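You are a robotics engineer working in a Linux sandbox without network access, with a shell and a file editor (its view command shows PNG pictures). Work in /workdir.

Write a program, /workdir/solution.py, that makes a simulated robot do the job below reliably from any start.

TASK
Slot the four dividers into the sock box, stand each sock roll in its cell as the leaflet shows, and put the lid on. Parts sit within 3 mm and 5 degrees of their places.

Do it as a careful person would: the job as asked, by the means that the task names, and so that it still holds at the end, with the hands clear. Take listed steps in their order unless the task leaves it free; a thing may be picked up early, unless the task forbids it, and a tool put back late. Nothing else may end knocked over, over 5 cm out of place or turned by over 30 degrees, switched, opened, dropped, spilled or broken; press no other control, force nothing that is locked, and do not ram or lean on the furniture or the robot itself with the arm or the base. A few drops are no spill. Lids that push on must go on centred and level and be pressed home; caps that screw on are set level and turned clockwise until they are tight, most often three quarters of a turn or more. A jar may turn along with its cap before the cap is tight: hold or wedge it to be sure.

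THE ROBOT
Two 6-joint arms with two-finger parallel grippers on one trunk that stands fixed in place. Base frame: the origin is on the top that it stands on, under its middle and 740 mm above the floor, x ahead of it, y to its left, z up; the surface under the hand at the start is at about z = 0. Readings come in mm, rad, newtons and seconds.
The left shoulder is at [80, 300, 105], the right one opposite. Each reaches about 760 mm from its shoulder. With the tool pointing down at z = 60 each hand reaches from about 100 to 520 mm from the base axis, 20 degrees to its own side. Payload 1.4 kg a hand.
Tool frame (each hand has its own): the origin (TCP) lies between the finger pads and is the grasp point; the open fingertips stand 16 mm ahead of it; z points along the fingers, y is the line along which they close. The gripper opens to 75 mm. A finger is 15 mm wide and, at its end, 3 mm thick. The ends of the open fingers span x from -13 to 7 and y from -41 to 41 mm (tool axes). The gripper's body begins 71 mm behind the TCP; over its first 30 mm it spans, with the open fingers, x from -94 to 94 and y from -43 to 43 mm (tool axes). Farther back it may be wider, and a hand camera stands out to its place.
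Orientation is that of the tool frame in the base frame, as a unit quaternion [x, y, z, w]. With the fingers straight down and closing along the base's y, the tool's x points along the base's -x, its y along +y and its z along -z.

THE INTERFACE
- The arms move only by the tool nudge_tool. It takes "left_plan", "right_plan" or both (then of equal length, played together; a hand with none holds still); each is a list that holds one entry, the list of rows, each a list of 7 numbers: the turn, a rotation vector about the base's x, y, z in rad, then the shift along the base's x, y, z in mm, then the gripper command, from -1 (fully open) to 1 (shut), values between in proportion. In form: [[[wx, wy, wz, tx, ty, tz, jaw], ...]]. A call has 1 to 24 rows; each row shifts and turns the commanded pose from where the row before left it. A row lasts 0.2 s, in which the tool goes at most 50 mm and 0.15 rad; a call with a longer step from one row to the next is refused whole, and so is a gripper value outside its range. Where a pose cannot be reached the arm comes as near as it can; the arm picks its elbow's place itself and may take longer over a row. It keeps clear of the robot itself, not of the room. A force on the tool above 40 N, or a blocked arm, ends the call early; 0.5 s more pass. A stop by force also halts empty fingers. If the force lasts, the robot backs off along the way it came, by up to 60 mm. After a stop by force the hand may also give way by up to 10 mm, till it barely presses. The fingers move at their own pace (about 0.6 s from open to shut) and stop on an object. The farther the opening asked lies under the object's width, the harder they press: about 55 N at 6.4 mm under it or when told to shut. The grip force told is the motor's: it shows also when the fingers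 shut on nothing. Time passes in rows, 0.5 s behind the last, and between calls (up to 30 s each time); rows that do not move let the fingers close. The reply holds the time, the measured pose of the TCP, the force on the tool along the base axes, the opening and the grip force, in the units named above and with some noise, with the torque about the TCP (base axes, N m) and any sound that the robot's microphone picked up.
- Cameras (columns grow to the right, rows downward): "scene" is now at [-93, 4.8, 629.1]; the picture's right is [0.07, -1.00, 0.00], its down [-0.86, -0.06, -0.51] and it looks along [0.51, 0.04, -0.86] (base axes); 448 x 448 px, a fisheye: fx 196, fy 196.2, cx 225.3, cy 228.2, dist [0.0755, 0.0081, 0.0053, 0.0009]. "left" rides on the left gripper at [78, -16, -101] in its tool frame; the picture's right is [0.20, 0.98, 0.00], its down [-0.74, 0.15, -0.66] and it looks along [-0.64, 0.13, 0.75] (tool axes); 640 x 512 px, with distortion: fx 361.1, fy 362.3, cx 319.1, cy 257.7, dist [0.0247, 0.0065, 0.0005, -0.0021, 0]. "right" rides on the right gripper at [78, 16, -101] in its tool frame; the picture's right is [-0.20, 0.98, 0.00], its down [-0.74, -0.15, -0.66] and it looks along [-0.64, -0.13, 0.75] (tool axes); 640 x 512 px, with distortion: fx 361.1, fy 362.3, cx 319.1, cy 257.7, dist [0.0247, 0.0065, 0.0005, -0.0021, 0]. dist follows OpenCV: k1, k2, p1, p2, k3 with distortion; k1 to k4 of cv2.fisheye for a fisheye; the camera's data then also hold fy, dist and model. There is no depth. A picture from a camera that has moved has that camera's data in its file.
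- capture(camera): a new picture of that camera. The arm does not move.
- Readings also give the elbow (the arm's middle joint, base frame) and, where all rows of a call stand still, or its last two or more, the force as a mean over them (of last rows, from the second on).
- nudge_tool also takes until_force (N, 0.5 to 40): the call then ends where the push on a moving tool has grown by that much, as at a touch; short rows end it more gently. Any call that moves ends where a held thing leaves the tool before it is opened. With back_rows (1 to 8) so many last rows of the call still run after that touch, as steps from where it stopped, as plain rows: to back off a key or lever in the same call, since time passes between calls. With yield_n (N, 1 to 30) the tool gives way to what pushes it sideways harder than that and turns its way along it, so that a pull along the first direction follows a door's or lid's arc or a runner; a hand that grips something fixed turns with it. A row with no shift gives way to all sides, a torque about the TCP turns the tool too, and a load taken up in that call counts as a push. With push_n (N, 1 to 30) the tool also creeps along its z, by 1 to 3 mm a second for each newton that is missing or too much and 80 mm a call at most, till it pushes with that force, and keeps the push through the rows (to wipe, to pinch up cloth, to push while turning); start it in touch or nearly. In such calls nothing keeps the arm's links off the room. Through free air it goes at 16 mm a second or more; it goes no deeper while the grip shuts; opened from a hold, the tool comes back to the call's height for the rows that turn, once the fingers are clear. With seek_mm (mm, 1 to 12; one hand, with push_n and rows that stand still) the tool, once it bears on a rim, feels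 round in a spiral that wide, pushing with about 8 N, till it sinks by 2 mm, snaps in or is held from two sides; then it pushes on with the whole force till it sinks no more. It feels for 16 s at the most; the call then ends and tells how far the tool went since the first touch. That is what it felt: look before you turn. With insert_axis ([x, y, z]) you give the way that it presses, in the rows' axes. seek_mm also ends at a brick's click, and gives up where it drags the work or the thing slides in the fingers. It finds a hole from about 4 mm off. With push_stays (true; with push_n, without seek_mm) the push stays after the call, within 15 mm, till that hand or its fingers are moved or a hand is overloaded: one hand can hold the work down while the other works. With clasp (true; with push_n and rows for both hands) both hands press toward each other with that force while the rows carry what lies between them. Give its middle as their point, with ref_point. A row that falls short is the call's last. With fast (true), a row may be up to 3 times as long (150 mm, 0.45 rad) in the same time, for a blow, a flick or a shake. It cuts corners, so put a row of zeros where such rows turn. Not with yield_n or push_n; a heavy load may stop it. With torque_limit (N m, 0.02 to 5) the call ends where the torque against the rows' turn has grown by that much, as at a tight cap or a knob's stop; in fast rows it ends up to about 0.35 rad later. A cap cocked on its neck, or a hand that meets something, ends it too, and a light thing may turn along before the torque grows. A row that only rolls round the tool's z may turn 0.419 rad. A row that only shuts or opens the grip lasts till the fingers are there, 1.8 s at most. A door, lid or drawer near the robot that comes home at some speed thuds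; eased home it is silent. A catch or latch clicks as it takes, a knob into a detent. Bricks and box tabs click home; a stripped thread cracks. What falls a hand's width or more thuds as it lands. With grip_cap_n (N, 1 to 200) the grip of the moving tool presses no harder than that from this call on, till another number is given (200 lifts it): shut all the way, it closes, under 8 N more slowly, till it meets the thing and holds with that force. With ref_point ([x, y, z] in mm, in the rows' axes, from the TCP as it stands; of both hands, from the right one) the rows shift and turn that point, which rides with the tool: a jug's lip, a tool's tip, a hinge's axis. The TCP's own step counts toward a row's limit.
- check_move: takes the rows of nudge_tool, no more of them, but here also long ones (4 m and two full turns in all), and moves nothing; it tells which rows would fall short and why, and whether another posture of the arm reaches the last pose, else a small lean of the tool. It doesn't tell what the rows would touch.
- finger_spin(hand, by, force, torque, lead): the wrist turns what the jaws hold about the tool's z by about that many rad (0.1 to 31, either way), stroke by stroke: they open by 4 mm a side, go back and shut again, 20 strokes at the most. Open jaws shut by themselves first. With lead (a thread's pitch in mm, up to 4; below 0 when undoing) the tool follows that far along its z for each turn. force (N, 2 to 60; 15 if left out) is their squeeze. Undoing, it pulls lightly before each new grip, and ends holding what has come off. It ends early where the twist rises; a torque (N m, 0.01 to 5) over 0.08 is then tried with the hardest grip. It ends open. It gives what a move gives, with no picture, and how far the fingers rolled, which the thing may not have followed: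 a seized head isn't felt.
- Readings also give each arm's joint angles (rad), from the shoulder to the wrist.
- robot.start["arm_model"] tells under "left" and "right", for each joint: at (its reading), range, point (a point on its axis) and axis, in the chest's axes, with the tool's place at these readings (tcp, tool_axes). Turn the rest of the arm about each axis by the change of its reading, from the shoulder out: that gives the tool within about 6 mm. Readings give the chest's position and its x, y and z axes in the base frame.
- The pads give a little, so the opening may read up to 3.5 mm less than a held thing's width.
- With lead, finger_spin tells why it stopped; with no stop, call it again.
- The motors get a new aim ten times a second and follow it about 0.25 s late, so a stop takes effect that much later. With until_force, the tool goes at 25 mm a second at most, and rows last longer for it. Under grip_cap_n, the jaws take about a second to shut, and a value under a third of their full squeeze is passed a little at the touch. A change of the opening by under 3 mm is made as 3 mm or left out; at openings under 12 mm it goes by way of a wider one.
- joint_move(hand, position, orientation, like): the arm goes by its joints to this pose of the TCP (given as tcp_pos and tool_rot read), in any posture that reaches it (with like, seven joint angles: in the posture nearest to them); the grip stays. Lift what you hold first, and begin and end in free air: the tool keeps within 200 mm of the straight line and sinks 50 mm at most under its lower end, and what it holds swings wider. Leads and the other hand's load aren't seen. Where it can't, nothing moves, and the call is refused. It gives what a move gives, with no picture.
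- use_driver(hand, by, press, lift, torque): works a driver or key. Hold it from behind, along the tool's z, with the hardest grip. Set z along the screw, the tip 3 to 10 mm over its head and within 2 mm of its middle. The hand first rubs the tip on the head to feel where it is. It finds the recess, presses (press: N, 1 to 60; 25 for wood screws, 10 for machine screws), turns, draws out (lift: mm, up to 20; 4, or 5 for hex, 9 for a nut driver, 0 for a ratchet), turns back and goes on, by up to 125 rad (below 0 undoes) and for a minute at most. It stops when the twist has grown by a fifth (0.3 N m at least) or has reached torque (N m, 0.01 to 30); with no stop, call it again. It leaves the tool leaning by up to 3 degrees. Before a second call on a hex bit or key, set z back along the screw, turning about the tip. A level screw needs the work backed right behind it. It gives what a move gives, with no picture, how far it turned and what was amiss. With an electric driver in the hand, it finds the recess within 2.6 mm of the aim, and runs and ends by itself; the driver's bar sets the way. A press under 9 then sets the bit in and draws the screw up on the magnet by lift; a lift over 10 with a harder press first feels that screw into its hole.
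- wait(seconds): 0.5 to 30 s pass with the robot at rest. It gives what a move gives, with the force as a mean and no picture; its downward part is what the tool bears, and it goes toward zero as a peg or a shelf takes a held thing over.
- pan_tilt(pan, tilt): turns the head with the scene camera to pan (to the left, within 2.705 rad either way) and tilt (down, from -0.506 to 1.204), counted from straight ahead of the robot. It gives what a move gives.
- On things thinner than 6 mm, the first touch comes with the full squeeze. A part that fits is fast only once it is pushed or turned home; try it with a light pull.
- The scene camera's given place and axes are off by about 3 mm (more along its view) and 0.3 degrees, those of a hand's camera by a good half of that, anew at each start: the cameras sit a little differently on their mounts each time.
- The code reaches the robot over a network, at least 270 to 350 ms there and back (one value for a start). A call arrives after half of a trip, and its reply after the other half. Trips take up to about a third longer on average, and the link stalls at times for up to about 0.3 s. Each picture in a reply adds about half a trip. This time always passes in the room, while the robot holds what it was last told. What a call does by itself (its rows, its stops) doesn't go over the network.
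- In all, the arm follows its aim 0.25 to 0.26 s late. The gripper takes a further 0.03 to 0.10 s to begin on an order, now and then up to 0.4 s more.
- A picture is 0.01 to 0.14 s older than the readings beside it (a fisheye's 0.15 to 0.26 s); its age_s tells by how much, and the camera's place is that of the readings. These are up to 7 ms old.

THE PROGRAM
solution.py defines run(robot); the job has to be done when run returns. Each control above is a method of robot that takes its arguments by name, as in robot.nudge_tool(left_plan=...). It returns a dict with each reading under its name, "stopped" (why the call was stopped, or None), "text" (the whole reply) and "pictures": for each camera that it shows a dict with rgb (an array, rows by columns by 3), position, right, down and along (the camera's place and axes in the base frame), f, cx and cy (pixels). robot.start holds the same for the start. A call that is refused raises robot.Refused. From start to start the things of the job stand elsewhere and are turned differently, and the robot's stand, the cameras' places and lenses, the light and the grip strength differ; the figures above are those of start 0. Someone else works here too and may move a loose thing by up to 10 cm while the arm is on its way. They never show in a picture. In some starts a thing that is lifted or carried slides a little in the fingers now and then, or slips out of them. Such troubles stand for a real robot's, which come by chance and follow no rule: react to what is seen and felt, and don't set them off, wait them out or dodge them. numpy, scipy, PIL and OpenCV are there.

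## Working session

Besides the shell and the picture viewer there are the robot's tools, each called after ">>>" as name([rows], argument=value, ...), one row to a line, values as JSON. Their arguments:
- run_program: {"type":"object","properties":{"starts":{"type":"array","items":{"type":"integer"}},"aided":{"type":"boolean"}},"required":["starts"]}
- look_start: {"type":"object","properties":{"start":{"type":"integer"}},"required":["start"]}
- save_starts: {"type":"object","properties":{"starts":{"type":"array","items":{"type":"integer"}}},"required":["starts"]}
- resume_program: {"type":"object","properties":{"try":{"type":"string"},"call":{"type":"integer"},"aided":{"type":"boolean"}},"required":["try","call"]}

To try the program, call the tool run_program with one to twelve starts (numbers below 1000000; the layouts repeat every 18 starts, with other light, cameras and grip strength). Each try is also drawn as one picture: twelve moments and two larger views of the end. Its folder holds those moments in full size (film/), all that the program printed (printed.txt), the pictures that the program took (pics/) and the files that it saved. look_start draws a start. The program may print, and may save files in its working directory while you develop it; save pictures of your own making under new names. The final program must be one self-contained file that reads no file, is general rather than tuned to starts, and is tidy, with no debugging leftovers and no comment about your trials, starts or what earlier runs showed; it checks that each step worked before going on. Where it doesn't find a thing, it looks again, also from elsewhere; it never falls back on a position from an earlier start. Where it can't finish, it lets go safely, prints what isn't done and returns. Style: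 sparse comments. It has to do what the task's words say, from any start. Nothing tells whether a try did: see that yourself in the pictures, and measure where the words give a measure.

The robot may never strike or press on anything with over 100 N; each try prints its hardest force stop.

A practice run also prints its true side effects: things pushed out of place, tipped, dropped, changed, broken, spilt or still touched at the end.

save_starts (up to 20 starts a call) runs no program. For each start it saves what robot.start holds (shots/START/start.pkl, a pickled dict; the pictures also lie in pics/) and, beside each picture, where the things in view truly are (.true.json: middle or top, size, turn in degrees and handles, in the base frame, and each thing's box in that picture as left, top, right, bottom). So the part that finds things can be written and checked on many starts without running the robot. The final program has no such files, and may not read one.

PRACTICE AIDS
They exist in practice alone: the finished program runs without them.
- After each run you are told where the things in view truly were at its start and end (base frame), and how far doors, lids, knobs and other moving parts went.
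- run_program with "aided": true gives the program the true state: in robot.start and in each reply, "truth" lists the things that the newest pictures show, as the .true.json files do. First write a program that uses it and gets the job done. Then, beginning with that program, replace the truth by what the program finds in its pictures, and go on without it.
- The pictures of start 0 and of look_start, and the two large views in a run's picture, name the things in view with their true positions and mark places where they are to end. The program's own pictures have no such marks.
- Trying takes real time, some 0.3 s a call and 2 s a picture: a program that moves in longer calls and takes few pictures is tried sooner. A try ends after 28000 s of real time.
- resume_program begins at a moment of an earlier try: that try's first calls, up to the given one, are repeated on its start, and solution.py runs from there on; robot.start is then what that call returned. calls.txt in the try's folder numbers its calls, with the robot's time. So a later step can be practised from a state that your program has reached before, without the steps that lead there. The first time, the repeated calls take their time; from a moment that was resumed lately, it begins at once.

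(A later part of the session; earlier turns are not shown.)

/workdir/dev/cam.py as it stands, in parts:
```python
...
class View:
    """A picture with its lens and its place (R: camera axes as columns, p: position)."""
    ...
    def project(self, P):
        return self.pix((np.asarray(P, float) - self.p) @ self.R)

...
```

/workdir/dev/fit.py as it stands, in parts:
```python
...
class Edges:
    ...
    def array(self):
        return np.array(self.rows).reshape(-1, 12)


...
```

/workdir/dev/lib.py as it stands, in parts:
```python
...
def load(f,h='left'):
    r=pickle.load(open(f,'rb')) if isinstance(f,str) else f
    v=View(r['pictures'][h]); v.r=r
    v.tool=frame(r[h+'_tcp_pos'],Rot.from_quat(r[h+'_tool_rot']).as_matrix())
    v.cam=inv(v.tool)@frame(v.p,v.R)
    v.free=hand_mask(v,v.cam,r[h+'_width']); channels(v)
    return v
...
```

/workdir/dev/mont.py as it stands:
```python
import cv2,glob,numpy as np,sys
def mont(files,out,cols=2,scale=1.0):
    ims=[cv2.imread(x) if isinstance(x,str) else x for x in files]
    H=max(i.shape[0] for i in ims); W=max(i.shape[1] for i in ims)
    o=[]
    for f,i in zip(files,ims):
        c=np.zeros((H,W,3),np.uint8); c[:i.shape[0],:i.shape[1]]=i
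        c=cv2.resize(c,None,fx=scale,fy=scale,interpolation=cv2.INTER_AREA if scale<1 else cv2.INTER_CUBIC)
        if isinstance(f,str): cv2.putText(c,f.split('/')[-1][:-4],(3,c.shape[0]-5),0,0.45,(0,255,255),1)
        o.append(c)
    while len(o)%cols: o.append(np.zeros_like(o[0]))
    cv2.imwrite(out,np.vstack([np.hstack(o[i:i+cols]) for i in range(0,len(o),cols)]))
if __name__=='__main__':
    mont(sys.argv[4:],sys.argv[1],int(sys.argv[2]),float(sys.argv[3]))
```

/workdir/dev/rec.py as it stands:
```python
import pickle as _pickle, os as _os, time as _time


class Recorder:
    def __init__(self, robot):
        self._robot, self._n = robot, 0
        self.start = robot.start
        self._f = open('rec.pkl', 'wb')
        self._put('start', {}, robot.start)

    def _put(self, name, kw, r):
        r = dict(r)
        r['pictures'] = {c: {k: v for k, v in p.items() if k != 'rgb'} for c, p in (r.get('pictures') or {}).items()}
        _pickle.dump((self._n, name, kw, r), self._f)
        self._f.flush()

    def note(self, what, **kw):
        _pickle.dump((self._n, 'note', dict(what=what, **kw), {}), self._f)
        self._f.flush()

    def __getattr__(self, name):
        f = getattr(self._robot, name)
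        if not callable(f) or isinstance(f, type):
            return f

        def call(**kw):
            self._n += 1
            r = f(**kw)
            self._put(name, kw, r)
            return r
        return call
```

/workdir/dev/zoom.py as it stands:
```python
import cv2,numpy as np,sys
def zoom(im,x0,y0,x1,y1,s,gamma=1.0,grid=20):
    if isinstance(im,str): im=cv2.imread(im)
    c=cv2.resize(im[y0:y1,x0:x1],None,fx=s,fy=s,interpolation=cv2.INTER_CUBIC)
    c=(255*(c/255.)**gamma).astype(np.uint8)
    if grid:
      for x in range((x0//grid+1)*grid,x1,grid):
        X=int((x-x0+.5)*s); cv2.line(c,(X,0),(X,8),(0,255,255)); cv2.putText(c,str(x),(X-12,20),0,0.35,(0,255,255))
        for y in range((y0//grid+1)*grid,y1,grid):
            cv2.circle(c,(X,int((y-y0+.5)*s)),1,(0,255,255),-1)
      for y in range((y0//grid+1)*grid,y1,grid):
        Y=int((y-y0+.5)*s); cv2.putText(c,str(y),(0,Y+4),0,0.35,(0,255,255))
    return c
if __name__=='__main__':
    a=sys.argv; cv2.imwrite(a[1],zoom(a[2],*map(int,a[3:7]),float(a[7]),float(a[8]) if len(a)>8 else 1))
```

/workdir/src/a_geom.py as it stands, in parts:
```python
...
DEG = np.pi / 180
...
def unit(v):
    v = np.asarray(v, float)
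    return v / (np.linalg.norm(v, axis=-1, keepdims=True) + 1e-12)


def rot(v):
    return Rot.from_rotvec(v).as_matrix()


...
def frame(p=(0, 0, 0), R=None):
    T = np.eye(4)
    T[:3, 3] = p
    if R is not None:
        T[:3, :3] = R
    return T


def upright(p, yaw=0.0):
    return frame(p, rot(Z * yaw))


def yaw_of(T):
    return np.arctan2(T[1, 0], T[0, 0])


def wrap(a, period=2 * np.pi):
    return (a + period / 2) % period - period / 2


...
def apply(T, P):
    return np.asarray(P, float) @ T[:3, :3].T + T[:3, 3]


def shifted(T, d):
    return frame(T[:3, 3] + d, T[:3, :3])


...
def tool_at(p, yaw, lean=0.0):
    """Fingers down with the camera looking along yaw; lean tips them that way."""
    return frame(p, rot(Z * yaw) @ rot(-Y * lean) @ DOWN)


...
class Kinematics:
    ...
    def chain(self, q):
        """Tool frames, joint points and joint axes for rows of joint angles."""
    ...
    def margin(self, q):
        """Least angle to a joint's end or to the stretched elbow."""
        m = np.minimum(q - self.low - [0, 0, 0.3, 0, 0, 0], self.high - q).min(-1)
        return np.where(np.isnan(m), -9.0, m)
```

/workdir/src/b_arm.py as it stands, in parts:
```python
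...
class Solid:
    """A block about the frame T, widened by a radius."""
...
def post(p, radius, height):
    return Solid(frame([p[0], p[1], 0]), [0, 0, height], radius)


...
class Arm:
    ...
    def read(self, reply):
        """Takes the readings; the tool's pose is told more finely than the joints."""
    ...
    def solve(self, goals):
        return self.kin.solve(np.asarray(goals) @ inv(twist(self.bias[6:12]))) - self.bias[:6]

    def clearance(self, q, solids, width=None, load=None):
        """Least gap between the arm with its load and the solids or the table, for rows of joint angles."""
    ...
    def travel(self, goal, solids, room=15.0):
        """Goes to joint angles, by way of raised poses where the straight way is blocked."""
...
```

```bash
cd /workdir; cut -c1-150 runs/011_start1/printed.txt | head -70; python3 dev/mont.py pics/m.png 2 1.6 $(ls runs/011_start1/pics/*scene.png | tail -4)
```

```text
[[ 0.  -0.   1.6  1.3  1.6  0. ]
 [ 0.   0.1  1.4  1.2  1.6  0. ]
 [ 0.  -0.2  1.8  1.4  1.6  0. ]
 [ 0.  -0.3  1.6  1.1  1.6  0. ]
 [ 0.   0.2  1.3  0.9  1.6  0. ]] [0.2 0.4 0.1 0.4 0.6]
0 0 err [-7.  -6.4  1. ] [-1.   1.1  0. ] [ -2.  -3.  -3.  -5.  -6. -12.   2.   3.   3.   5.   6.  12.]
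0 1 err [-7.6 -7.4  0.1] [-1.   1.1 -0.1] [ -2.   -1.9  -5.   -3.5  -6.  -12.    2.    5.2   2.    8.    6.   12. ]
0 2 err [ 0.2  0.  -1.9] [-0.5  0.6 -0.1] [ -2.   -2.6  -2.8  -3.9  -6.  -12.    2.    3.7   3.1   7.2   6.   12. ]
0 3 err [ 2.3  2.  -3.2] [-0.   0.   0.2] [ -2.   -3.7  -2.4  -3.9  -6.  -12.    2.    3.2   4.    7.2   6.   12. ]
0 0 err [-2.6 -1.3  0.6] [ 0.3  0.9 -0. ] [ -2.   -3.7  -2.4  -3.9  -6.  -12.    2.    3.2   4.    7.2   6.   12. ]
0 1 err [-0.1 -0.1  4.4] [ 0.5 -1.6  0.2] [ -2.5  -1.5  -3.8  -3.9  -6.  -12.    1.    4.3   1.1   7.2   6.   12. ]
0 2 err [-4.6 -2.3  3.2] [-0.   0.5 -0.8] [ -1.7  -1.1  -3.3  -3.9  -6.  -12.    1.4   5.2   1.4   7.2   6.   12. ]
0 3 err [-1.2 -1.1  3.7] [ 0.2 -0.4 -0. ] [ -1.7  -0.8  -3.7  -3.9  -6.  -12.    1.5   5.8   0.6   7.2   6.   12. ]
1 0 err [-1.8  2.5  4.9] [-0.   0.8  0.8] [ -1.7  -0.8  -3.7  -3.9  -6.  -12.    1.5   5.8   0.6   7.2   6.   12. ]
1 1 err [-1.5  3.1  1.9] [0.1 0.1 0.9] [ -1.7  -2.5  -3.6  -3.9  -6.  -11.8   1.3   4.9   0.9   7.2   6.   12.4]
1 2 err [-1.6  2.6  1.9] [0.3 0.  0.9] [ -1.7  -3.7  -3.6  -3.9  -6.  -11.8   1.3   4.3   0.9   7.2   6.   12.4]
1 3 err [-0.1  1.8  1.8] [-0.  -1.   0.3] [ -1.7  -4.7  -3.6  -3.9  -6.  -11.8   1.3   3.9   0.9   7.2   6.   12.4]
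1 4 err [-0.8  2.7 -0.9] [ 0.1  0.1 -0. ] [ -1.5  -4.7  -3.6  -3.9  -6.  -11.8   1.4   3.9   0.9   7.2   6.   12.4]
1 0 err [-1.1 -7.2  4. ] [-0.8  1.1  0.2] [ -1.5  -4.7  -3.6  -3.9  -6.  -11.8   1.4   3.9   0.9   7.2   6.   12.4]
1 1 err [ 0.7 -4.5  1.5] [-1.4 -0.   0.4] [ -1.8  -5.   -2.9  -2.8  -6.  -11.6   0.8   3.1   1.2   9.4   6.   12.7]
1 2 err [-1.2 -2.5 -3.1] [ 0.3  1.  -1. ] [ -0.2  -2.9  -3.3  -2.8  -6.  -11.6   1.6   4.1   0.4   9.4   6.   12.7]
1 3 err [ 2.1  2.2 -5.4] [-0.2 -0.1  0.1] [ -0.   -3.8  -1.3  -2.8  -6.  -11.6   2.    2.5   1.4   9.4   6.   12.7]
1 4 err [2.  2.  0.6] [-0.  -0.6 -0.4] [ -0.   -2.9  -1.4  -2.8  -6.  -11.8   2.    2.9   1.3   9.4   6.   12.7]
1 5 err [1.9 3.1 0.6] [ 0.7 -0.1 -0.2] [  0.1  -3.   -1.3  -4.7  -6.  -11.8   2.1   2.9   1.5   8.5   6.   12.7]
2 0 err [ 2.6 -3.  -3.1] [ 0.9 -0.7  0.4] [  0.1  -3.   -1.3  -6.2  -6.  -11.8   2.1   2.9   1.5   7.7   6.   12.7]
2 1 err [ 2.3 -2.2 -1.7] [ 0.4 -0.6  0.8] [  0.2  -2.5  -4.2  -5.2  -5.2 -11.8   2.4   3.8   0.    9.6   7.7  12.7]
2 2 err [ 1.9 -2.2 -3.8] [ 0.9  0.1 -0.3] [  1.3  -2.   -5.5  -5.2  -5.2 -11.8   2.9   4.8  -0.6   9.7   7.7  12.7]
2 3 err [ 1.3 -2.1 -1.6] [-0.2  0.1 -0.1] [  1.6  -2.1  -5.1  -5.2  -4.5 -11.8   3.5   4.6  -0.5   9.7   9.   12.7]
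2 0 err [-1.6 -0.6 -0.1] [-1.   0.4 -0. ] [  1.6  -2.1  -5.1  -5.2  -4.5 -11.8   3.5   4.6  -0.5   9.7   9.   12.7]
2 1 err [-1.1  0.6 -0.9] [-0.5  0.5 -0.5] [  1.7  -3.   -4.   -5.2  -4.5 -11.8   3.6   4.2   1.9   9.7   9.   12.7]
2 2 err [-0.9  0.8 -0.9] [-0.4  0.4 -0.4] [  1.7  -3.   -3.5  -5.2  -4.5 -11.8   3.6   4.2   2.8   9.7   9.   12.7]
2 3 err [-0.8  0.9 -0.9] [-0.4  0.4 -0.3] [  1.7  -3.   -3.1  -5.2  -4.5 -11.8   3.6   4.2   3.6   9.7   9.   12.7]
3 0 err [ 1.2  3.1 -1.3] [0.3 0.1 0.2] [  1.7  -3.   -3.1  -5.2  -4.5 -11.8   3.6   4.2   3.6   9.7   9.   12.7]
3 0 err [1.5 3.3 4.3] [-0.3 -0.   0.9] [  1.7  -3.   -3.1  -5.2  -4.5 -11.8   3.6   4.2   3.6   9.7   9.   12.7]
3 1 err [-1.6  0.9  5.2] [ 0.  -0.4  0.1] [  1.   -2.5  -3.3  -5.2  -4.5 -11.8   3.2   4.4   3.1   9.7   9.   12.7]
4 0 err [-7.4 -0.7 -0.1] [-0.4  1.7  0.7] [  1.   -2.5  -3.3  -5.2  -4.5 -11.8   3.2   4.4   3.1   9.7   9.   12.7]
4 1 err [-2.6 -2.6  5. ] [-1.3  0.4 -0.2] [  1.3  -2.5  -1.7  -5.2  -6.2 -11.8   3.7   4.4   4.    9.7   8.2  12.7]
4 2 err [-2.4 -0.6  3.6] [0.2 0.  0.2] [  1.2  -2.5  -1.9  -5.2  -6.2 -11.5   3.6   4.4   3.4   9.7   8.2  13.2]
4 0 err [-0.8 -2.5 -2.7] [-0.1  0.4 -0.4] [  1.2  -2.5  -1.9  -5.2  -6.2 -11.5   3.6   4.4   3.4   9.7   8.2  13.2]
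5 0 err [ 3.  10.1  2.7] [ 1.  -0.8  1.8] [  1.2  -2.5  -1.9  -5.2  -6.2 -11.5   3.6   4.4   3.4   9.7   8.2  13.2]
5 1 err [-3.   3.  -2.4] [0.  0.1 0.7] [  0.6  -2.9  -2.8  -5.2  -6.2 -11.5   3.3   4.2   3.    9.7   8.2  13.2]
5 0 err [-1.5 -2.4  4.9] [-0.2 -0.3  0.3] [  0.6  -2.9  -2.8  -5.2  -6.2 -11.5   3.3   4.2   3.    9.7   8.2  13.2]
6 0 err [-4.5  2.1  1.4] [0.1 1.2 0.7] [  0.6  -2.9  -2.8  -5.2  -6.2 -11.5   3.3   4.2   3.    9.7   8.2  13.2]
6 1 err [-2.3 -0.9  9.3] [-0.  -0.7 -0.1] [ -0.1  -3.1  -2.4  -5.2  -6.2 -11.5   1.9   4.1   3.2   9.7   8.2  13.2]
6 2 err [-0.7  1.5 -2.3] [0.3 0.6 0.6] [  0.8  -3.1  -3.2  -5.2  -6.  -11.7   2.4   4.1   1.7   9.7   8.3  12.8]
6 3 err [ 2.4 -6.3 -3.3] [-2.2 -0.6 -1.2] [  0.9  -3.6  -0.2  -5.2  -6.  -11.7   2.5   3.9   3.2   9.7   8.3  12.8]
6 4 err [ 0.5  0.4 -5.1] [ 0.9  0.1 -0.3] [  0.9  -2.   -1.   -5.2  -6.  -11.7   2.5   4.7   1.6   9.7   8.3  12.8]
6 5 err [-0.3  2.8  2.3] [ 0.7 -0.6  0.7] [  0.9  -2.4  -1.8  -5.2  -6.  -11.9   2.5   3.8   1.2   9.7   8.3  12.7]
6 0 err [-1.2 -0.5  5. ] [ 0.3 -0.2  0.2] [  2.3  -2.7  -0.2  -5.2  -6.  -11.9   3.2   3.6   1.9   9.7   8.3  12.7]
7 0 err [-4.9  1.2  0.4] [ 0.1 -0.1 -0.1] [  2.3  -2.7  -0.2  -5.2  -6.  -11.9   3.2   3.6   1.9   9.7   8.3  12.7]
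7 0 err [-0.3  0.3  5.4] [ 0.2  0.7 -0.5] [  2.3  -2.7  -0.2  -5.2  -6.  -11.9   3.2   3.6   1.9   9.7   8.3  12.7]
7 1 err [-0.   2.7  0.5] [0.4 0.  0.1] [  2.3  -2.4  -1.2  -5.2  -6.  -11.8   3.2   4.4   1.4   9.7   8.3  12.9]
Traceback (most recent call last):
  File "solution.py", line 376, in run
    arm.travel(q, [])
    ~~~~~~~~~~^^^^^^^
  File "solution.py", line 315, in travel
    return self.follow(way[1:])
           ~~~~~~~~~~~^^^^^^^^^
  File "solution.py", line 262, in follow
    self.send(aims, rest)
    ~~~~~~~~~^^^^^^^^^^^^
  File "solution.py", line 242, in send
    raise Trouble(f"{self.name} arm stopped: {self.reply['stopped'] or 'out of reach'}")
<run_path>.Trouble: right arm stopped: out of reach
```

View /workdir/pics/m.png

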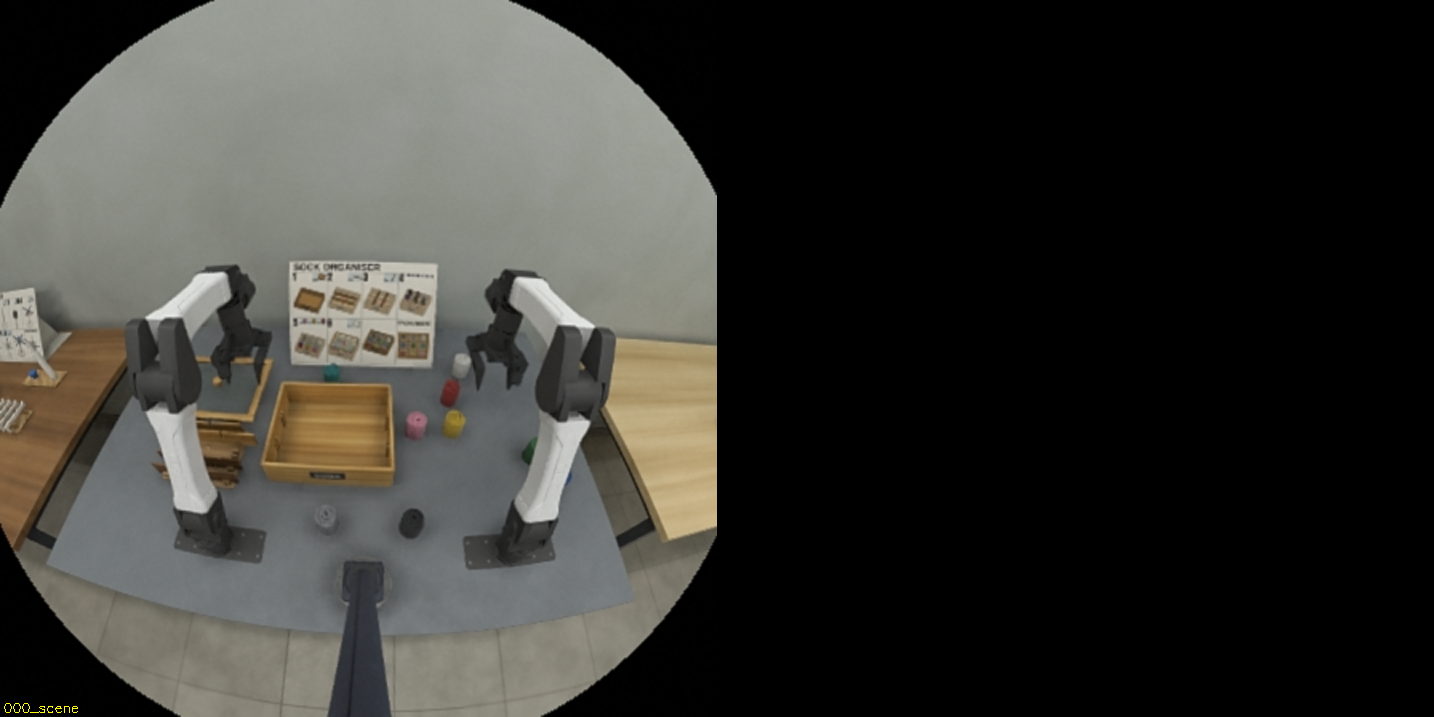

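```bash
cd /workdir && cat > dev/load.py <<'E'
import pickle,glob,cv2,numpy as np
def records(d):
    out=[]
    with open(d+'/rec.pkl','rb') as f:
        while True:
            try: out.append(pickle.load(f))
            except EOFError: break
    return out
def attach(d,n,r):
    for c,p in r.get('pictures',{}).items():
        if 'rgb' not in p: p['rgb']=np.ascontiguousarray(cv2.imread('%s/pics/%03d_%s.png'%(d,n,c))[...,::-1])
    return r
E
python3 - <<'E'
import sys; sys.path.insert(0,'dev')
from load import *
R=records('runs/011_start1')
print(R[0][3]['arm_model']['right'])
for n,name,kw,r in R[-2:]:
    print(n,name,{k:np.array(v).shape for k,v in kw.items()}); print(r['text'])
E
```

```text
{'at': [0.00332, 0.43371, 0.0, 1.27112, 1.42977, 1.56312, 0.01257], 'range': [[-2.58309, 3.01942], [-1.53589, 2.05949], [0.0, 0.0], [0.03491, 3.05433], [-1.53589, 1.53589], [0.03491, 3.10669], [-2.05949, 2.05949]], 'point': [[60.0, -300.0, -40.9], [80.0, -299.9, 0.0], [80.0, -299.9, 0.0], [190.9, -299.5, 239.6], [441.8, -298.7, 266.3], [481.8, -298.6, 192.6], [442.5, -298.4, 157.0]], 'axis': [[0.0, 0.0, 1.0], [-0.0034, 1.0, 0.0], [0.0, 0.0, 0.0], [-0.0034, 1.0, 0.0], [-0.0034, 1.0, 0.0], [-1.0, -0.0034, -0.0071], [0.0071, 0.0077, -0.9999]], 'slides': [False, False, False, False, False, False, False], 'tcp': [399.5, -297.0, 25.7], 'tool_axes': [[-0.9999, 0.0093, -0.007], [0.0092, 0.9999, 0.0078], [0.0071, 0.0077, -0.9999]]}
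58 nudge_tool {'left_plan': (1, 18, 7)}
t: 106.7
left_tcp_pos: [-55.7, 544.6, 194.1]
left_tool_rot: [0.836, -0.533, -0.11, -0.069]
left_wrist_force: [1.5, -5.0, -3.5]
left_mean force: [1.81, -4.16, -4.08]
left_wrist_torque: [0.06, 0.09, 0.1]
left_width: 75.0
left_grip_force: 0.1
left_joint angles: [-2.011, -0.044, 0.0, 1.578, 1.347, 1.573, -0.005]
left_elbow: [55.9, 307.9, 368.8]
right_tcp_pos: [399.7, -297.1, 130.6]
right_tool_rot: [0.004, 1.0, 0.004, 0.004]
right_wrist_force: [0.5, 0.5, 0.9]
right_mean force: [0.05, -0.29, 0.12]
right_wrist_torque: [0.02, 0.0, 0.0]
right_width: 75.0
right_grip_force: 0.1
right_joint angles: [0.003, 0.433, 0.0, 1.271, 1.429, 1.562, 0.012]
right_elbow: [191.0, -300.0, 345.1]
left joints allow a turn about the tool's z of: [2.094, -2.094]
chest position: [0.1, -0.2, 104.9]
chest axes: [[1.0, 0.0, 0.0], [0.0, 1.0, 0.0], [0.0, 0.0, 1.0]]
head pan, tilt: [0.033, 0.766]
59 nudge_tool {'right_plan': (1, 19, 7)}
t: 110.5
left_tcp_pos: [-55.6, 544.7, 194.3]
left_tool_rot: [0.836, -0.533, -0.11, -0.069]
left_wrist_force: [0.5, -3.5, -2.6]
left_wrist_torque: [0.05, 0.1, 0.06]
left_width: 75.0
left_grip_force: 0.1
left_joint angles: [-2.011, -0.042, 0.0, 1.576, 1.347, 1.571, -0.005]
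left_elbow: [55.9, 307.9, 368.8]
right_tcp_pos: [30.3, -19.9, 187.1]
right_tool_rot: [0.737, -0.668, -0.081, -0.072]
right_wrist_force: [-0.1, 4.4, 2.5]
right_wrist_torque: [-0.04, 0.05, -0.03]
right_width: 75.0
right_grip_force: 0.0
right_joint angles: [1.676, 0.033, 0.0, 1.529, 1.363, 1.571, 0.007]
right_elbow: [57.0, -271.9, 368.9]
right hand out of reach, approached as far as the arm can: row 15 (row 15: the arm would meet the robot's body; short by 29.0 mm and 0.105 rad)
right joints allow a turn about the tool's z of: [0.0, 0.0]
chest position: [0.1, -0.2, 104.9]
chest axes: [[1.0, 0.0, 0.0], [0.0, 1.0, 0.0], [0.0, 0.0, 1.0]]
head pan, tilt: [0.033, 0.766]
```

```bash
cd /workdir && cat > dev/x2.py <<'E'

def aimed(arm, P, yaw, lean, dist, angle):
    T = tool_at([0, 0, 0], yaw, lean)
    return shifted(T, P - apply(T, np.array([78, -16 * arm.side, -101]) + dist * np.array([-np.sin(angle), 0.1 * arm.side, np.cos(angle)])))

def run(robot):
    np.set_printoptions(precision=1, suppress=True, linewidth=200)
    robot = Recorder(robot)
    L, R = (Arm(robot, n, np.array([0, 0, 105.])) for n in ('left', 'right'))
    mast = Solid(frame([-60, 0, 300], rot(-Y * 0.2)), [0, 0, 330], 45)
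    seen = {}
    def snap(c, tag, **kw):
        r = robot.capture(camera=c); robot.note(tag, cam=c, **kw)
        for t in r['truth']:
            if not any(np.linalg.norm(np.array(t['centre']) - u['centre']) < 5 and u['name'] == t['name'] for u in seen.values()):
                seen[len(seen)] = t
    def park(arm, t=1, az=115):
        q = arm.raised[t].copy(); q[0] = -az * DEG
        arm.travel(q, solids())
    def place(t): return upright([*t['centre'][:2], 0], t['yaw'] * DEG)
    def solids(skip=None):
        S = [mast]
        for t in seen.values():
            T, n = place(t), t['name']
            if t is skip: continue
            if 'roll' in n: S.append(post(t['centre'], 24, 64))
            elif 'divider' in n: S.append(Solid(T, [129, 2, 56]))
            elif 'lid' in n: S += [Solid(T, [137, 116, 12]), post(t['centre'], 14, 35)]
            elif 'box' in n: S.append(Solid(T, [137, 116, 80]))
            elif 'leaflet' in n: S.append(Solid(T @ upright([0, 0, 0], 90 * DEG) @ frame([-96, 0, 0], rot(Y * 27 * DEG)) @ frame([50, 0, 148]), [50, 210, 150]))
        return S
    for t in robot.start['truth']: seen[len(seen)] = t
    for t in (1, 4):
        park(L, t); park(R, t)
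        robot.pan_tilt(pan=0.35 if t == 1 else 0.2, tilt=1.0); snap('scene', 'park%d' % t)
    def get(n): return [t for t in seen.values() if t['name'] == n or (n in ('roll', 'divider') and n in t['name'])]
    print(sorted(t['name'] for t in seen.values()))
    def visit(arm, cands, tag, room=12, **kw):
        cost = np.array([c for c, T in cands]); q = arm.solve([T for c, T in cands])
        ok = arm.kin.margin(q) > 0.06
        ok[ok] = arm.clearance(q[ok], solids()) > room if ok.any() else []
        if not ok.any(): print('no pose', tag, kw); return False
        k = np.argmin(np.where(ok, cost, 1e9))
        try: arm.travel(q[k], solids())
        except Trouble as e: print(tag, e); return False
        snap(arm.name, tag, **kw); return True
    def az(arm, P): return np.arctan2(*(np.array(P) - arm.kin.base)[1::-1])
    B = place(get('sock box')[0]) @ upright([0, 0, 0], 90 * DEG)
    def view(arm, P, yaw, dist, angle, tag, **kw):
        return visit(arm, [(abs(dy) + abs(l - 10) * 0.5 + abs(k - 1) * 100, aimed(arm, P, yaw + dy * DEG, l * DEG, dist * k, angle * DEG)) for dy in range(-60, 61, 10) for l in range(0, 46, 5) for k in (0.8, 0.9, 1, 1.1, 1.25)], tag, **kw)
    P = apply(B, [0, 0, 80])
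    for dy in (50, -5, -60): view(L, P, az(L, P) + dy * DEG, 280, 26, 'box')
    S = place(get('leaflet')[0]) @ upright([0, 0, 0], 90 * DEG) @ frame([-96, 0, 0], rot(Y * 27 * DEG))
    P = apply(S, [0, -150, 70]); view(L, P, yaw_of(S), 300, 20, 'leaflet')
    D = get('divider'); ax = B[:3, 1]; yaw = yaw_of(B) + 90 * DEG
    P = np.mean([t['centre'] for t in D], 0) * [1, 1, 0] + [0, 0, 50]
    view(L, P - 40 * ax, yaw, 270, 25, 'dividers')
    L.opening = 16
    for t in D:
        y = yaw + wrap(t['yaw'] * DEG - yaw, np.pi); u = rot(Z * y) @ X
        half = 129 if 'long' in t['name'] else 108
        G = np.array(t['centre']) - u * (half - 60) + Z * (12 + 50)
        visit(L, [(l, tool_at(G, y, l * DEG)) for l in range(0, 41, 5)], 'divider', truth=t)
    L.opening = 60
    t = get('sock box lid')[0]; P = np.array(t['centre']) * [1, 1, 0]
    view(L, P + 10 * Z, az(L, P), 330, 25, 'lidfar', truth=t)
    visit(L, [(l + abs(dy) * 0.2, tool_at(P + 80 * Z - rot(Z * (az(L, P) + dy * DEG)) @ X * 45, az(L, P) + dy * DEG, l * DEG)) for l in range(0, 46, 5) for dy in (-20, 0, 20)], 'lid', truth=t)
    left = []
    for arm in (L, R):
        arm.opening = 75
        for t in sorted(get('roll'), key=lambda t: -t['centre'][1]):
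            P = np.array(t['centre']) * [1, 1, 0]
            if any(t is u for u in left) or np.linalg.norm(P - arm.kin.base) > (500 if arm is L else 620): continue
            if visit(arm, [(l + abs(dy) * 0.1, tool_at(P + 125 * Z - rot(Z * (az(arm, P) + dy * DEG)) @ X * 25, az(arm, P) + dy * DEG, l * DEG)) for l in range(0, 46, 5) for dy in range(-90, 91, 30)], 'roll', truth=t):
                left.append(t)
        if arm is L:
            park(L)
            P = apply(B, [0, -60, 80]); view(R, P, az(R, P), 320, 26, 'box')
    print('rolls', len(left))
    robot.note('all', things=list(seen.values()))
E
cat src/a_geom.py src/b_arm.py dev/rec.py dev/x2.py > solution.py
```

```text
(no output)
```

>>> run_program(starts=[0,16], aided=true)

```text
start 0: the program ran to its end; ended at 105 s after 54 calls; force stops 0; side effects: none; picture: runs/012_start0/film.png
truly, at the start (base frame, mm): long divider middle [343.0, 561.0, 24.0], turned -97.0 degrees; short divider middle [194.0, 590.0, 32.0], turned -90.0 degrees; long divider middle [308.0, 587.0, 32.0], turned -90.0 degrees; short divider middle [228.0, 590.0, 32.0], turned -90.0 degrees; black sock roll middle [381.0, -106.0, 32.0], turned 164.0 degrees; grey sock roll middle [108.0, -95.0, 32.0], turned -12.0 degrees; white sock roll middle [511.0, 271.0, 32.0], turned 48.0 degrees; blue sock roll middle [340.0, 82.0, 32.0], turned 107.0 degrees; green sock roll middle [481.0, 101.0, 32.0], turned -173.0 degrees; teal sock roll middle [128.0, 141.0, 32.0], turned 153.0 degrees; red sock roll middle [331.0, -13.0, 32.0], turned 38.0 degrees; yellow sock roll middle [529.0, -90.0, 32.0], turned 135.0 degrees; pink sock roll middle [442.0, -182.0, 32.0], turned -91.0 degrees; sock box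 lid middle [552.0, 682.0, 18.0], turned -12.0 degrees; sock box middle [325.0, 280.0, 40.0], turned -90.0 degrees; leaflet middle [670.0, 206.0, 133.0], turned -92.0 degrees
truly, at the end (base frame, mm): long divider middle [343.0, 561.0, 24.0], turned -97.0 degrees; short divider middle [194.0, 590.0, 32.0], turned -90.0 degrees; long divider middle [308.0, 587.0, 32.0], turned -90.0 degrees; short divider middle [228.0, 590.0, 32.0], turned -90.0 degrees; black sock roll middle [381.0, -106.0, 32.0], turned 164.0 degrees; grey sock roll middle [108.0, -95.0, 32.0], turned -12.0 degrees; white sock roll middle [511.0, 271.0, 32.0], turned 48.0 degrees; blue sock roll middle [340.0, 82.0, 32.0], turned 107.0 degrees; green sock roll middle [481.0, 101.0, 32.0], turned -173.0 degrees; teal sock roll middle [128.0, 141.0, 32.0], turned 153.0 degrees; red sock roll middle [331.0, -13.0, 32.0], turned 38.0 degrees; yellow sock roll middle [529.0, -90.0, 32.0], turned 135.0 degrees; pink sock roll middle [442.0, -182.0, 32.0], turned -91.0 degrees; sock box lid middle [552.0, 682.0, 18.0], turned -12.0 degrees
['black sock roll', 'blue sock roll', 'green sock roll', 'grey sock roll', 'leaflet', 'long divider', 'long divider', 'pink sock roll', 'red sock roll', 'short divider', 'short divider', 'sock box', 'sock box lid', 'teal sock roll', 'white sock roll', 'yellow sock roll']
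rolls 9

start 16: the program ran to its end; ended at 94 s after 46 calls; force stops 0; side effects: none; picture: runs/012_start16/film.png
truly, at the start (base frame, mm): long divider middle [532.0, 444.0, 32.0], turned -135.0 degrees; short divider middle [484.0, 492.0, 32.0], turned -135.0 degrees; long divider middle [613.0, 428.0, 24.0], turned -119.0 degrees; short divider middle [508.0, 468.0, 32.0], turned -135.0 degrees; black sock roll middle [108.0, 87.0, 32.0], turned -92.0 degrees; grey sock roll middle [-61.0, -71.0, 32.0], turned -18.0 degrees; white sock roll middle [288.0, -30.0, 32.0], turned 155.0 degrees; blue sock roll middle [364.0, -90.0, 32.0], turned -143.0 degrees; green sock roll middle [221.0, -79.0, 32.0], turned 65.0 degrees; teal sock roll middle [201.0, -198.0, 32.0], turned 18.0 degrees; red sock roll middle [565.0, 136.0, 32.0], turned -159.0 degrees; yellow sock roll middle [20.0, 169.0, 32.0], turned 74.0 degrees; pink sock roll middle [123.0, -160.0, 32.0], turned 179.0 degrees; sock box lid middle [783.0, 250.0, 18.0], turned -20.0 degrees; leaflet middle [498.0, -180.0, 133.0], turned -134.0 degrees; sock box middle [357.0, 180.0, 40.0], turned -135.0 degrees
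truly, at the end (base frame, mm): long divider middle [532.0, 444.0, 32.0], turned -135.0 degrees; short divider middle [484.0, 492.0, 32.0], turned -135.0 degrees; long divider middle [613.0, 428.0, 24.0], turned -119.0 degrees; short divider middle [508.0, 468.0, 32.0], turned -135.0 degrees; black sock roll middle [108.0, 87.0, 32.0], turned -92.0 degrees; grey sock roll middle [-61.0, -71.0, 32.0], turned -18.0 degrees; white sock roll middle [288.0, -30.0, 32.0], turned 155.0 degrees; blue sock roll middle [364.0, -90.0, 32.0], turned -143.0 degrees; green sock roll middle [221.0, -79.0, 32.0], turned 65.0 degrees; teal sock roll middle [201.0, -198.0, 32.0], turned 18.0 degrees; red sock roll middle [565.0, 136.0, 32.0], turned -159.0 degrees; yellow sock roll middle [20.0, 169.0, 32.0], turned 74.0 degrees; pink sock roll middle [123.0, -160.0, 32.0], turned 179.0 degrees; sock box lid middle [783.0, 250.0, 18.0], turned -20.0 degrees
['black sock roll', 'blue sock roll', 'green sock roll', 'grey sock roll', 'leaflet', 'long divider', 'long divider', 'pink sock roll', 'red sock roll', 'short divider', 'short divider', 'sock box', 'sock box lid', 'teal sock roll', 'white sock roll', 'yellow sock roll']
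no pose lid {'truth': {'name': 'sock box lid', 'centre': [783.0, 250.0, 18.0], 'size': [274.0, 232.0, 35.0], 'yaw': -20.0, 'tilt': 0, 'foot_top_z': [0.0, 35.0]}}
no pose roll {'truth': {'name': 'grey sock roll', 'centre': [-61.0, -71.0, 32.0], 'size': [48.0, 48.0, 64.0], 'yaw': -18.0, 'tilt': 0, 'foot_top_z': [0.0, 64.0]}}
box right arm stopped: stopped in row 12 (right hand): the arm was blocked; the commanded pose is now the measured one
roll no free way for the right arm
roll right arm stopped: stopped in row 2 (right hand): the arm was blocked (forearm on something outside); the commanded pose is now the measured one
rolls 6
```

```bash
cd /workdir; ls runs; for d in runs/012*; do cat $d/printed.txt; done; python3 dev/mont.py pics/m.png 2 1.6 $(ls runs/012*/pics/0[0-9][1-9]_scene.png runs/012*/pics/0[1-9]0_scene.png)
```

```text
002_start1
003_start1
004_start1
005_start2
006_start10
006_start3
007_start1
008_start1
009_start1
010_start1
011_start1
012_start0
012_start16
['black sock roll', 'blue sock roll', 'green sock roll', 'grey sock roll', 'leaflet', 'long divider', 'long divider', 'pink sock roll', 'red sock roll', 'short divider', 'short divider', 'sock box', 'sock box lid', 'teal sock roll', 'white sock roll', 'yellow sock roll']
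rolls 9
['black sock roll', 'blue sock roll', 'green sock roll', 'grey sock roll', 'leaflet', 'long divider', 'long divider', 'pink sock roll', 'red sock roll', 'short divider', 'short divider', 'sock box', 'sock box lid', 'teal sock roll', 'white sock roll', 'yellow sock roll']
no pose lid {'truth': {'name': 'sock box lid', 'centre': [783.0, 250.0, 18.0], 'size': [274.0, 232.0, 35.0], 'yaw': -20.0, 'tilt': 0, 'foot_top_z': [0.0, 35.0]}}
no pose roll {'truth': {'name': 'grey sock roll', 'centre': [-61.0, -71.0, 32.0], 'size': [48.0, 48.0, 64.0], 'yaw': -18.0, 'tilt': 0, 'foot_top_z': [0.0, 64.0]}}
box right arm stopped: stopped in row 12 (right hand): the arm was blocked; the commanded pose is now the measured one
roll no free way for the right arm
roll right arm stopped: stopped in row 2 (right hand): the arm was blocked (forearm on something outside); the commanded pose is now the measured one
rolls 6
```

View /workdir/pics/m.png

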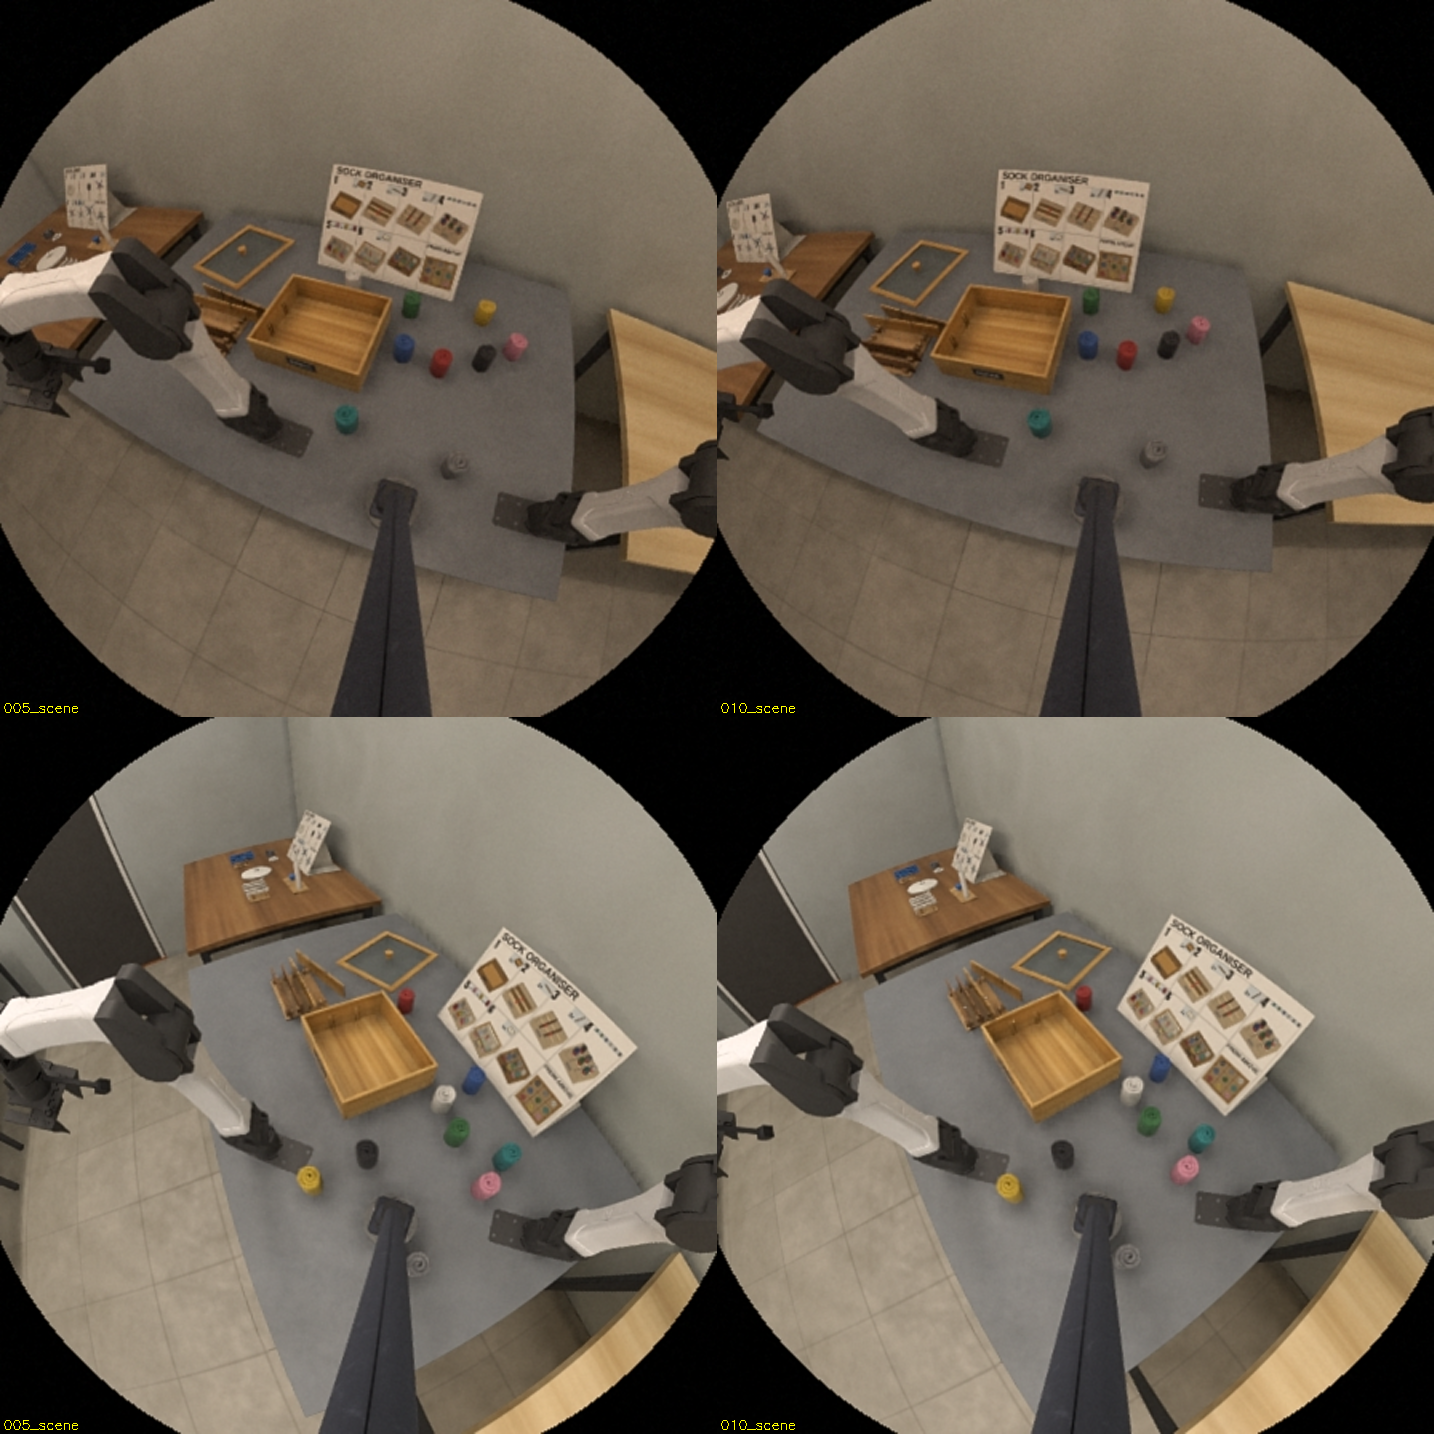

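```bash
cd /workdir && cat > dev/env.py <<'E'
import sys,glob,pickle,json,time
sys.path.insert(0,'/workdir/dev')
for _f in sorted(glob.glob('/workdir/src/[a-y]_*.py')): exec(compile(open(_f).read(),_f,'exec'))
from load import *
from mont import mont
from zoom import zoom
np.set_printoptions(precision=2,suppress=True,linewidth=190)
E
cat > dev/t1.py <<'E'
exec(open('/workdir/dev/env.py').read()); exec(open('/workdir/dev/cam.py').read())
d='runs/012_start16'; R=records(d)
K=Kinematics(R[0][3]['arm_model']['right'],np.array([0,0,105.]))
n_=unit([1,-1,0])
for n,name,kw,r in R:
    if name=='nudge_tool' and 'right_plan' in kw:
        q=np.array(r['right_joint angles'])[K.JOINTS]; T,P,A=K.chain(q)
        print(n,r['stopped'],r['right_tcp_pos'],r['right_wrist_force'],(P[0]@n_).round(), apply(T[0],[-94,0,-86])@n_)
for s,px in ((16,[(330,212),(390,245),(410,262)]),(0,[(170,130),(340,176),(300,160)])):
    d='runs/012_start%d'%s
    n,name,kw,r=[x for x in records(d) if x[1]=='capture'][0]
    v=View(attach(d,n,r)['pictures']['scene'])
    a,b=np.meshgrid(np.arange(1100,-700,-2.),np.arange(1100,-400,-2.))
    uv=v.project(np.stack([b,a,0*a],-1)).astype(np.float32)
    im=cv2.remap(v.rgb[...,::-1].copy(),uv[...,0],uv[...,1],cv2.INTER_CUBIC)
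    for x in range(-400,1100,100):
        for y in range(-700,1100,100): cv2.circle(im,((1100-y)//2,(1100-x)//2),2 if x%500 or y%500 else 4,(0,255,255),-1)
    cv2.imwrite('pics/r%d.png'%s,im)
mont(['pics/r0.png','pics/r16.png'],'pics/m.png',2)
E
python3 dev/t1.py
```

```text
2 None [-90.2, -616.7, 214.6] [1.9, 1.8, -2.0] [255. 261. 267. 348. 372. 366.] 387.8403501002423
6 None [-119.7, -689.1, 229.1] [3.7, 6.2, -4.4] [255. 261. 279. 362. 388. 385.] 408.13022300900656
45 stopped in row 12 (right hand): the arm was blocked; the commanded pose is now the measured one [158.4, -557.5, 204.4] [-16.9, 3.7, -0.5] [255. 273. 262. 482. 536. 511.] 564.4293053380669
46 stopped in row 2 (right hand): the arm was blocked (forearm on something outside); the commanded pose is now the measured one [159.1, -544.1, 204.2] [-0.8, 4.1, 0.0] [255. 273. 260. 482. 534. 506.] 559.6959998964346[ WARN:0@0.438] global loadsave.cpp:275 findDecoder imread_('runs/012_start16/pics/004_scene.png'): can't open/read file: check file path/integrity
Traceback (most recent call last):
  File "/workdir/dev/t1.py", line 12, in <module>
    v=View(attach(d,n,r)['pictures']['scene'])
           ~~~~~~^^^^^^^
  File "/workdir/dev/load.py", line 11, in attach
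    if 'rgb' not in p: p['rgb']=np.ascontiguousarray(cv2.imread('%s/pics/%03d_%s.png'%(d,n,c))[...,::-1])
                                                     ~~~~~~~~~~~~~~~~~~~~~~~~~~~~~~~~~~~~~~~~~^^^^^^^^^^
TypeError: 'NoneType' object is not subscriptable
```

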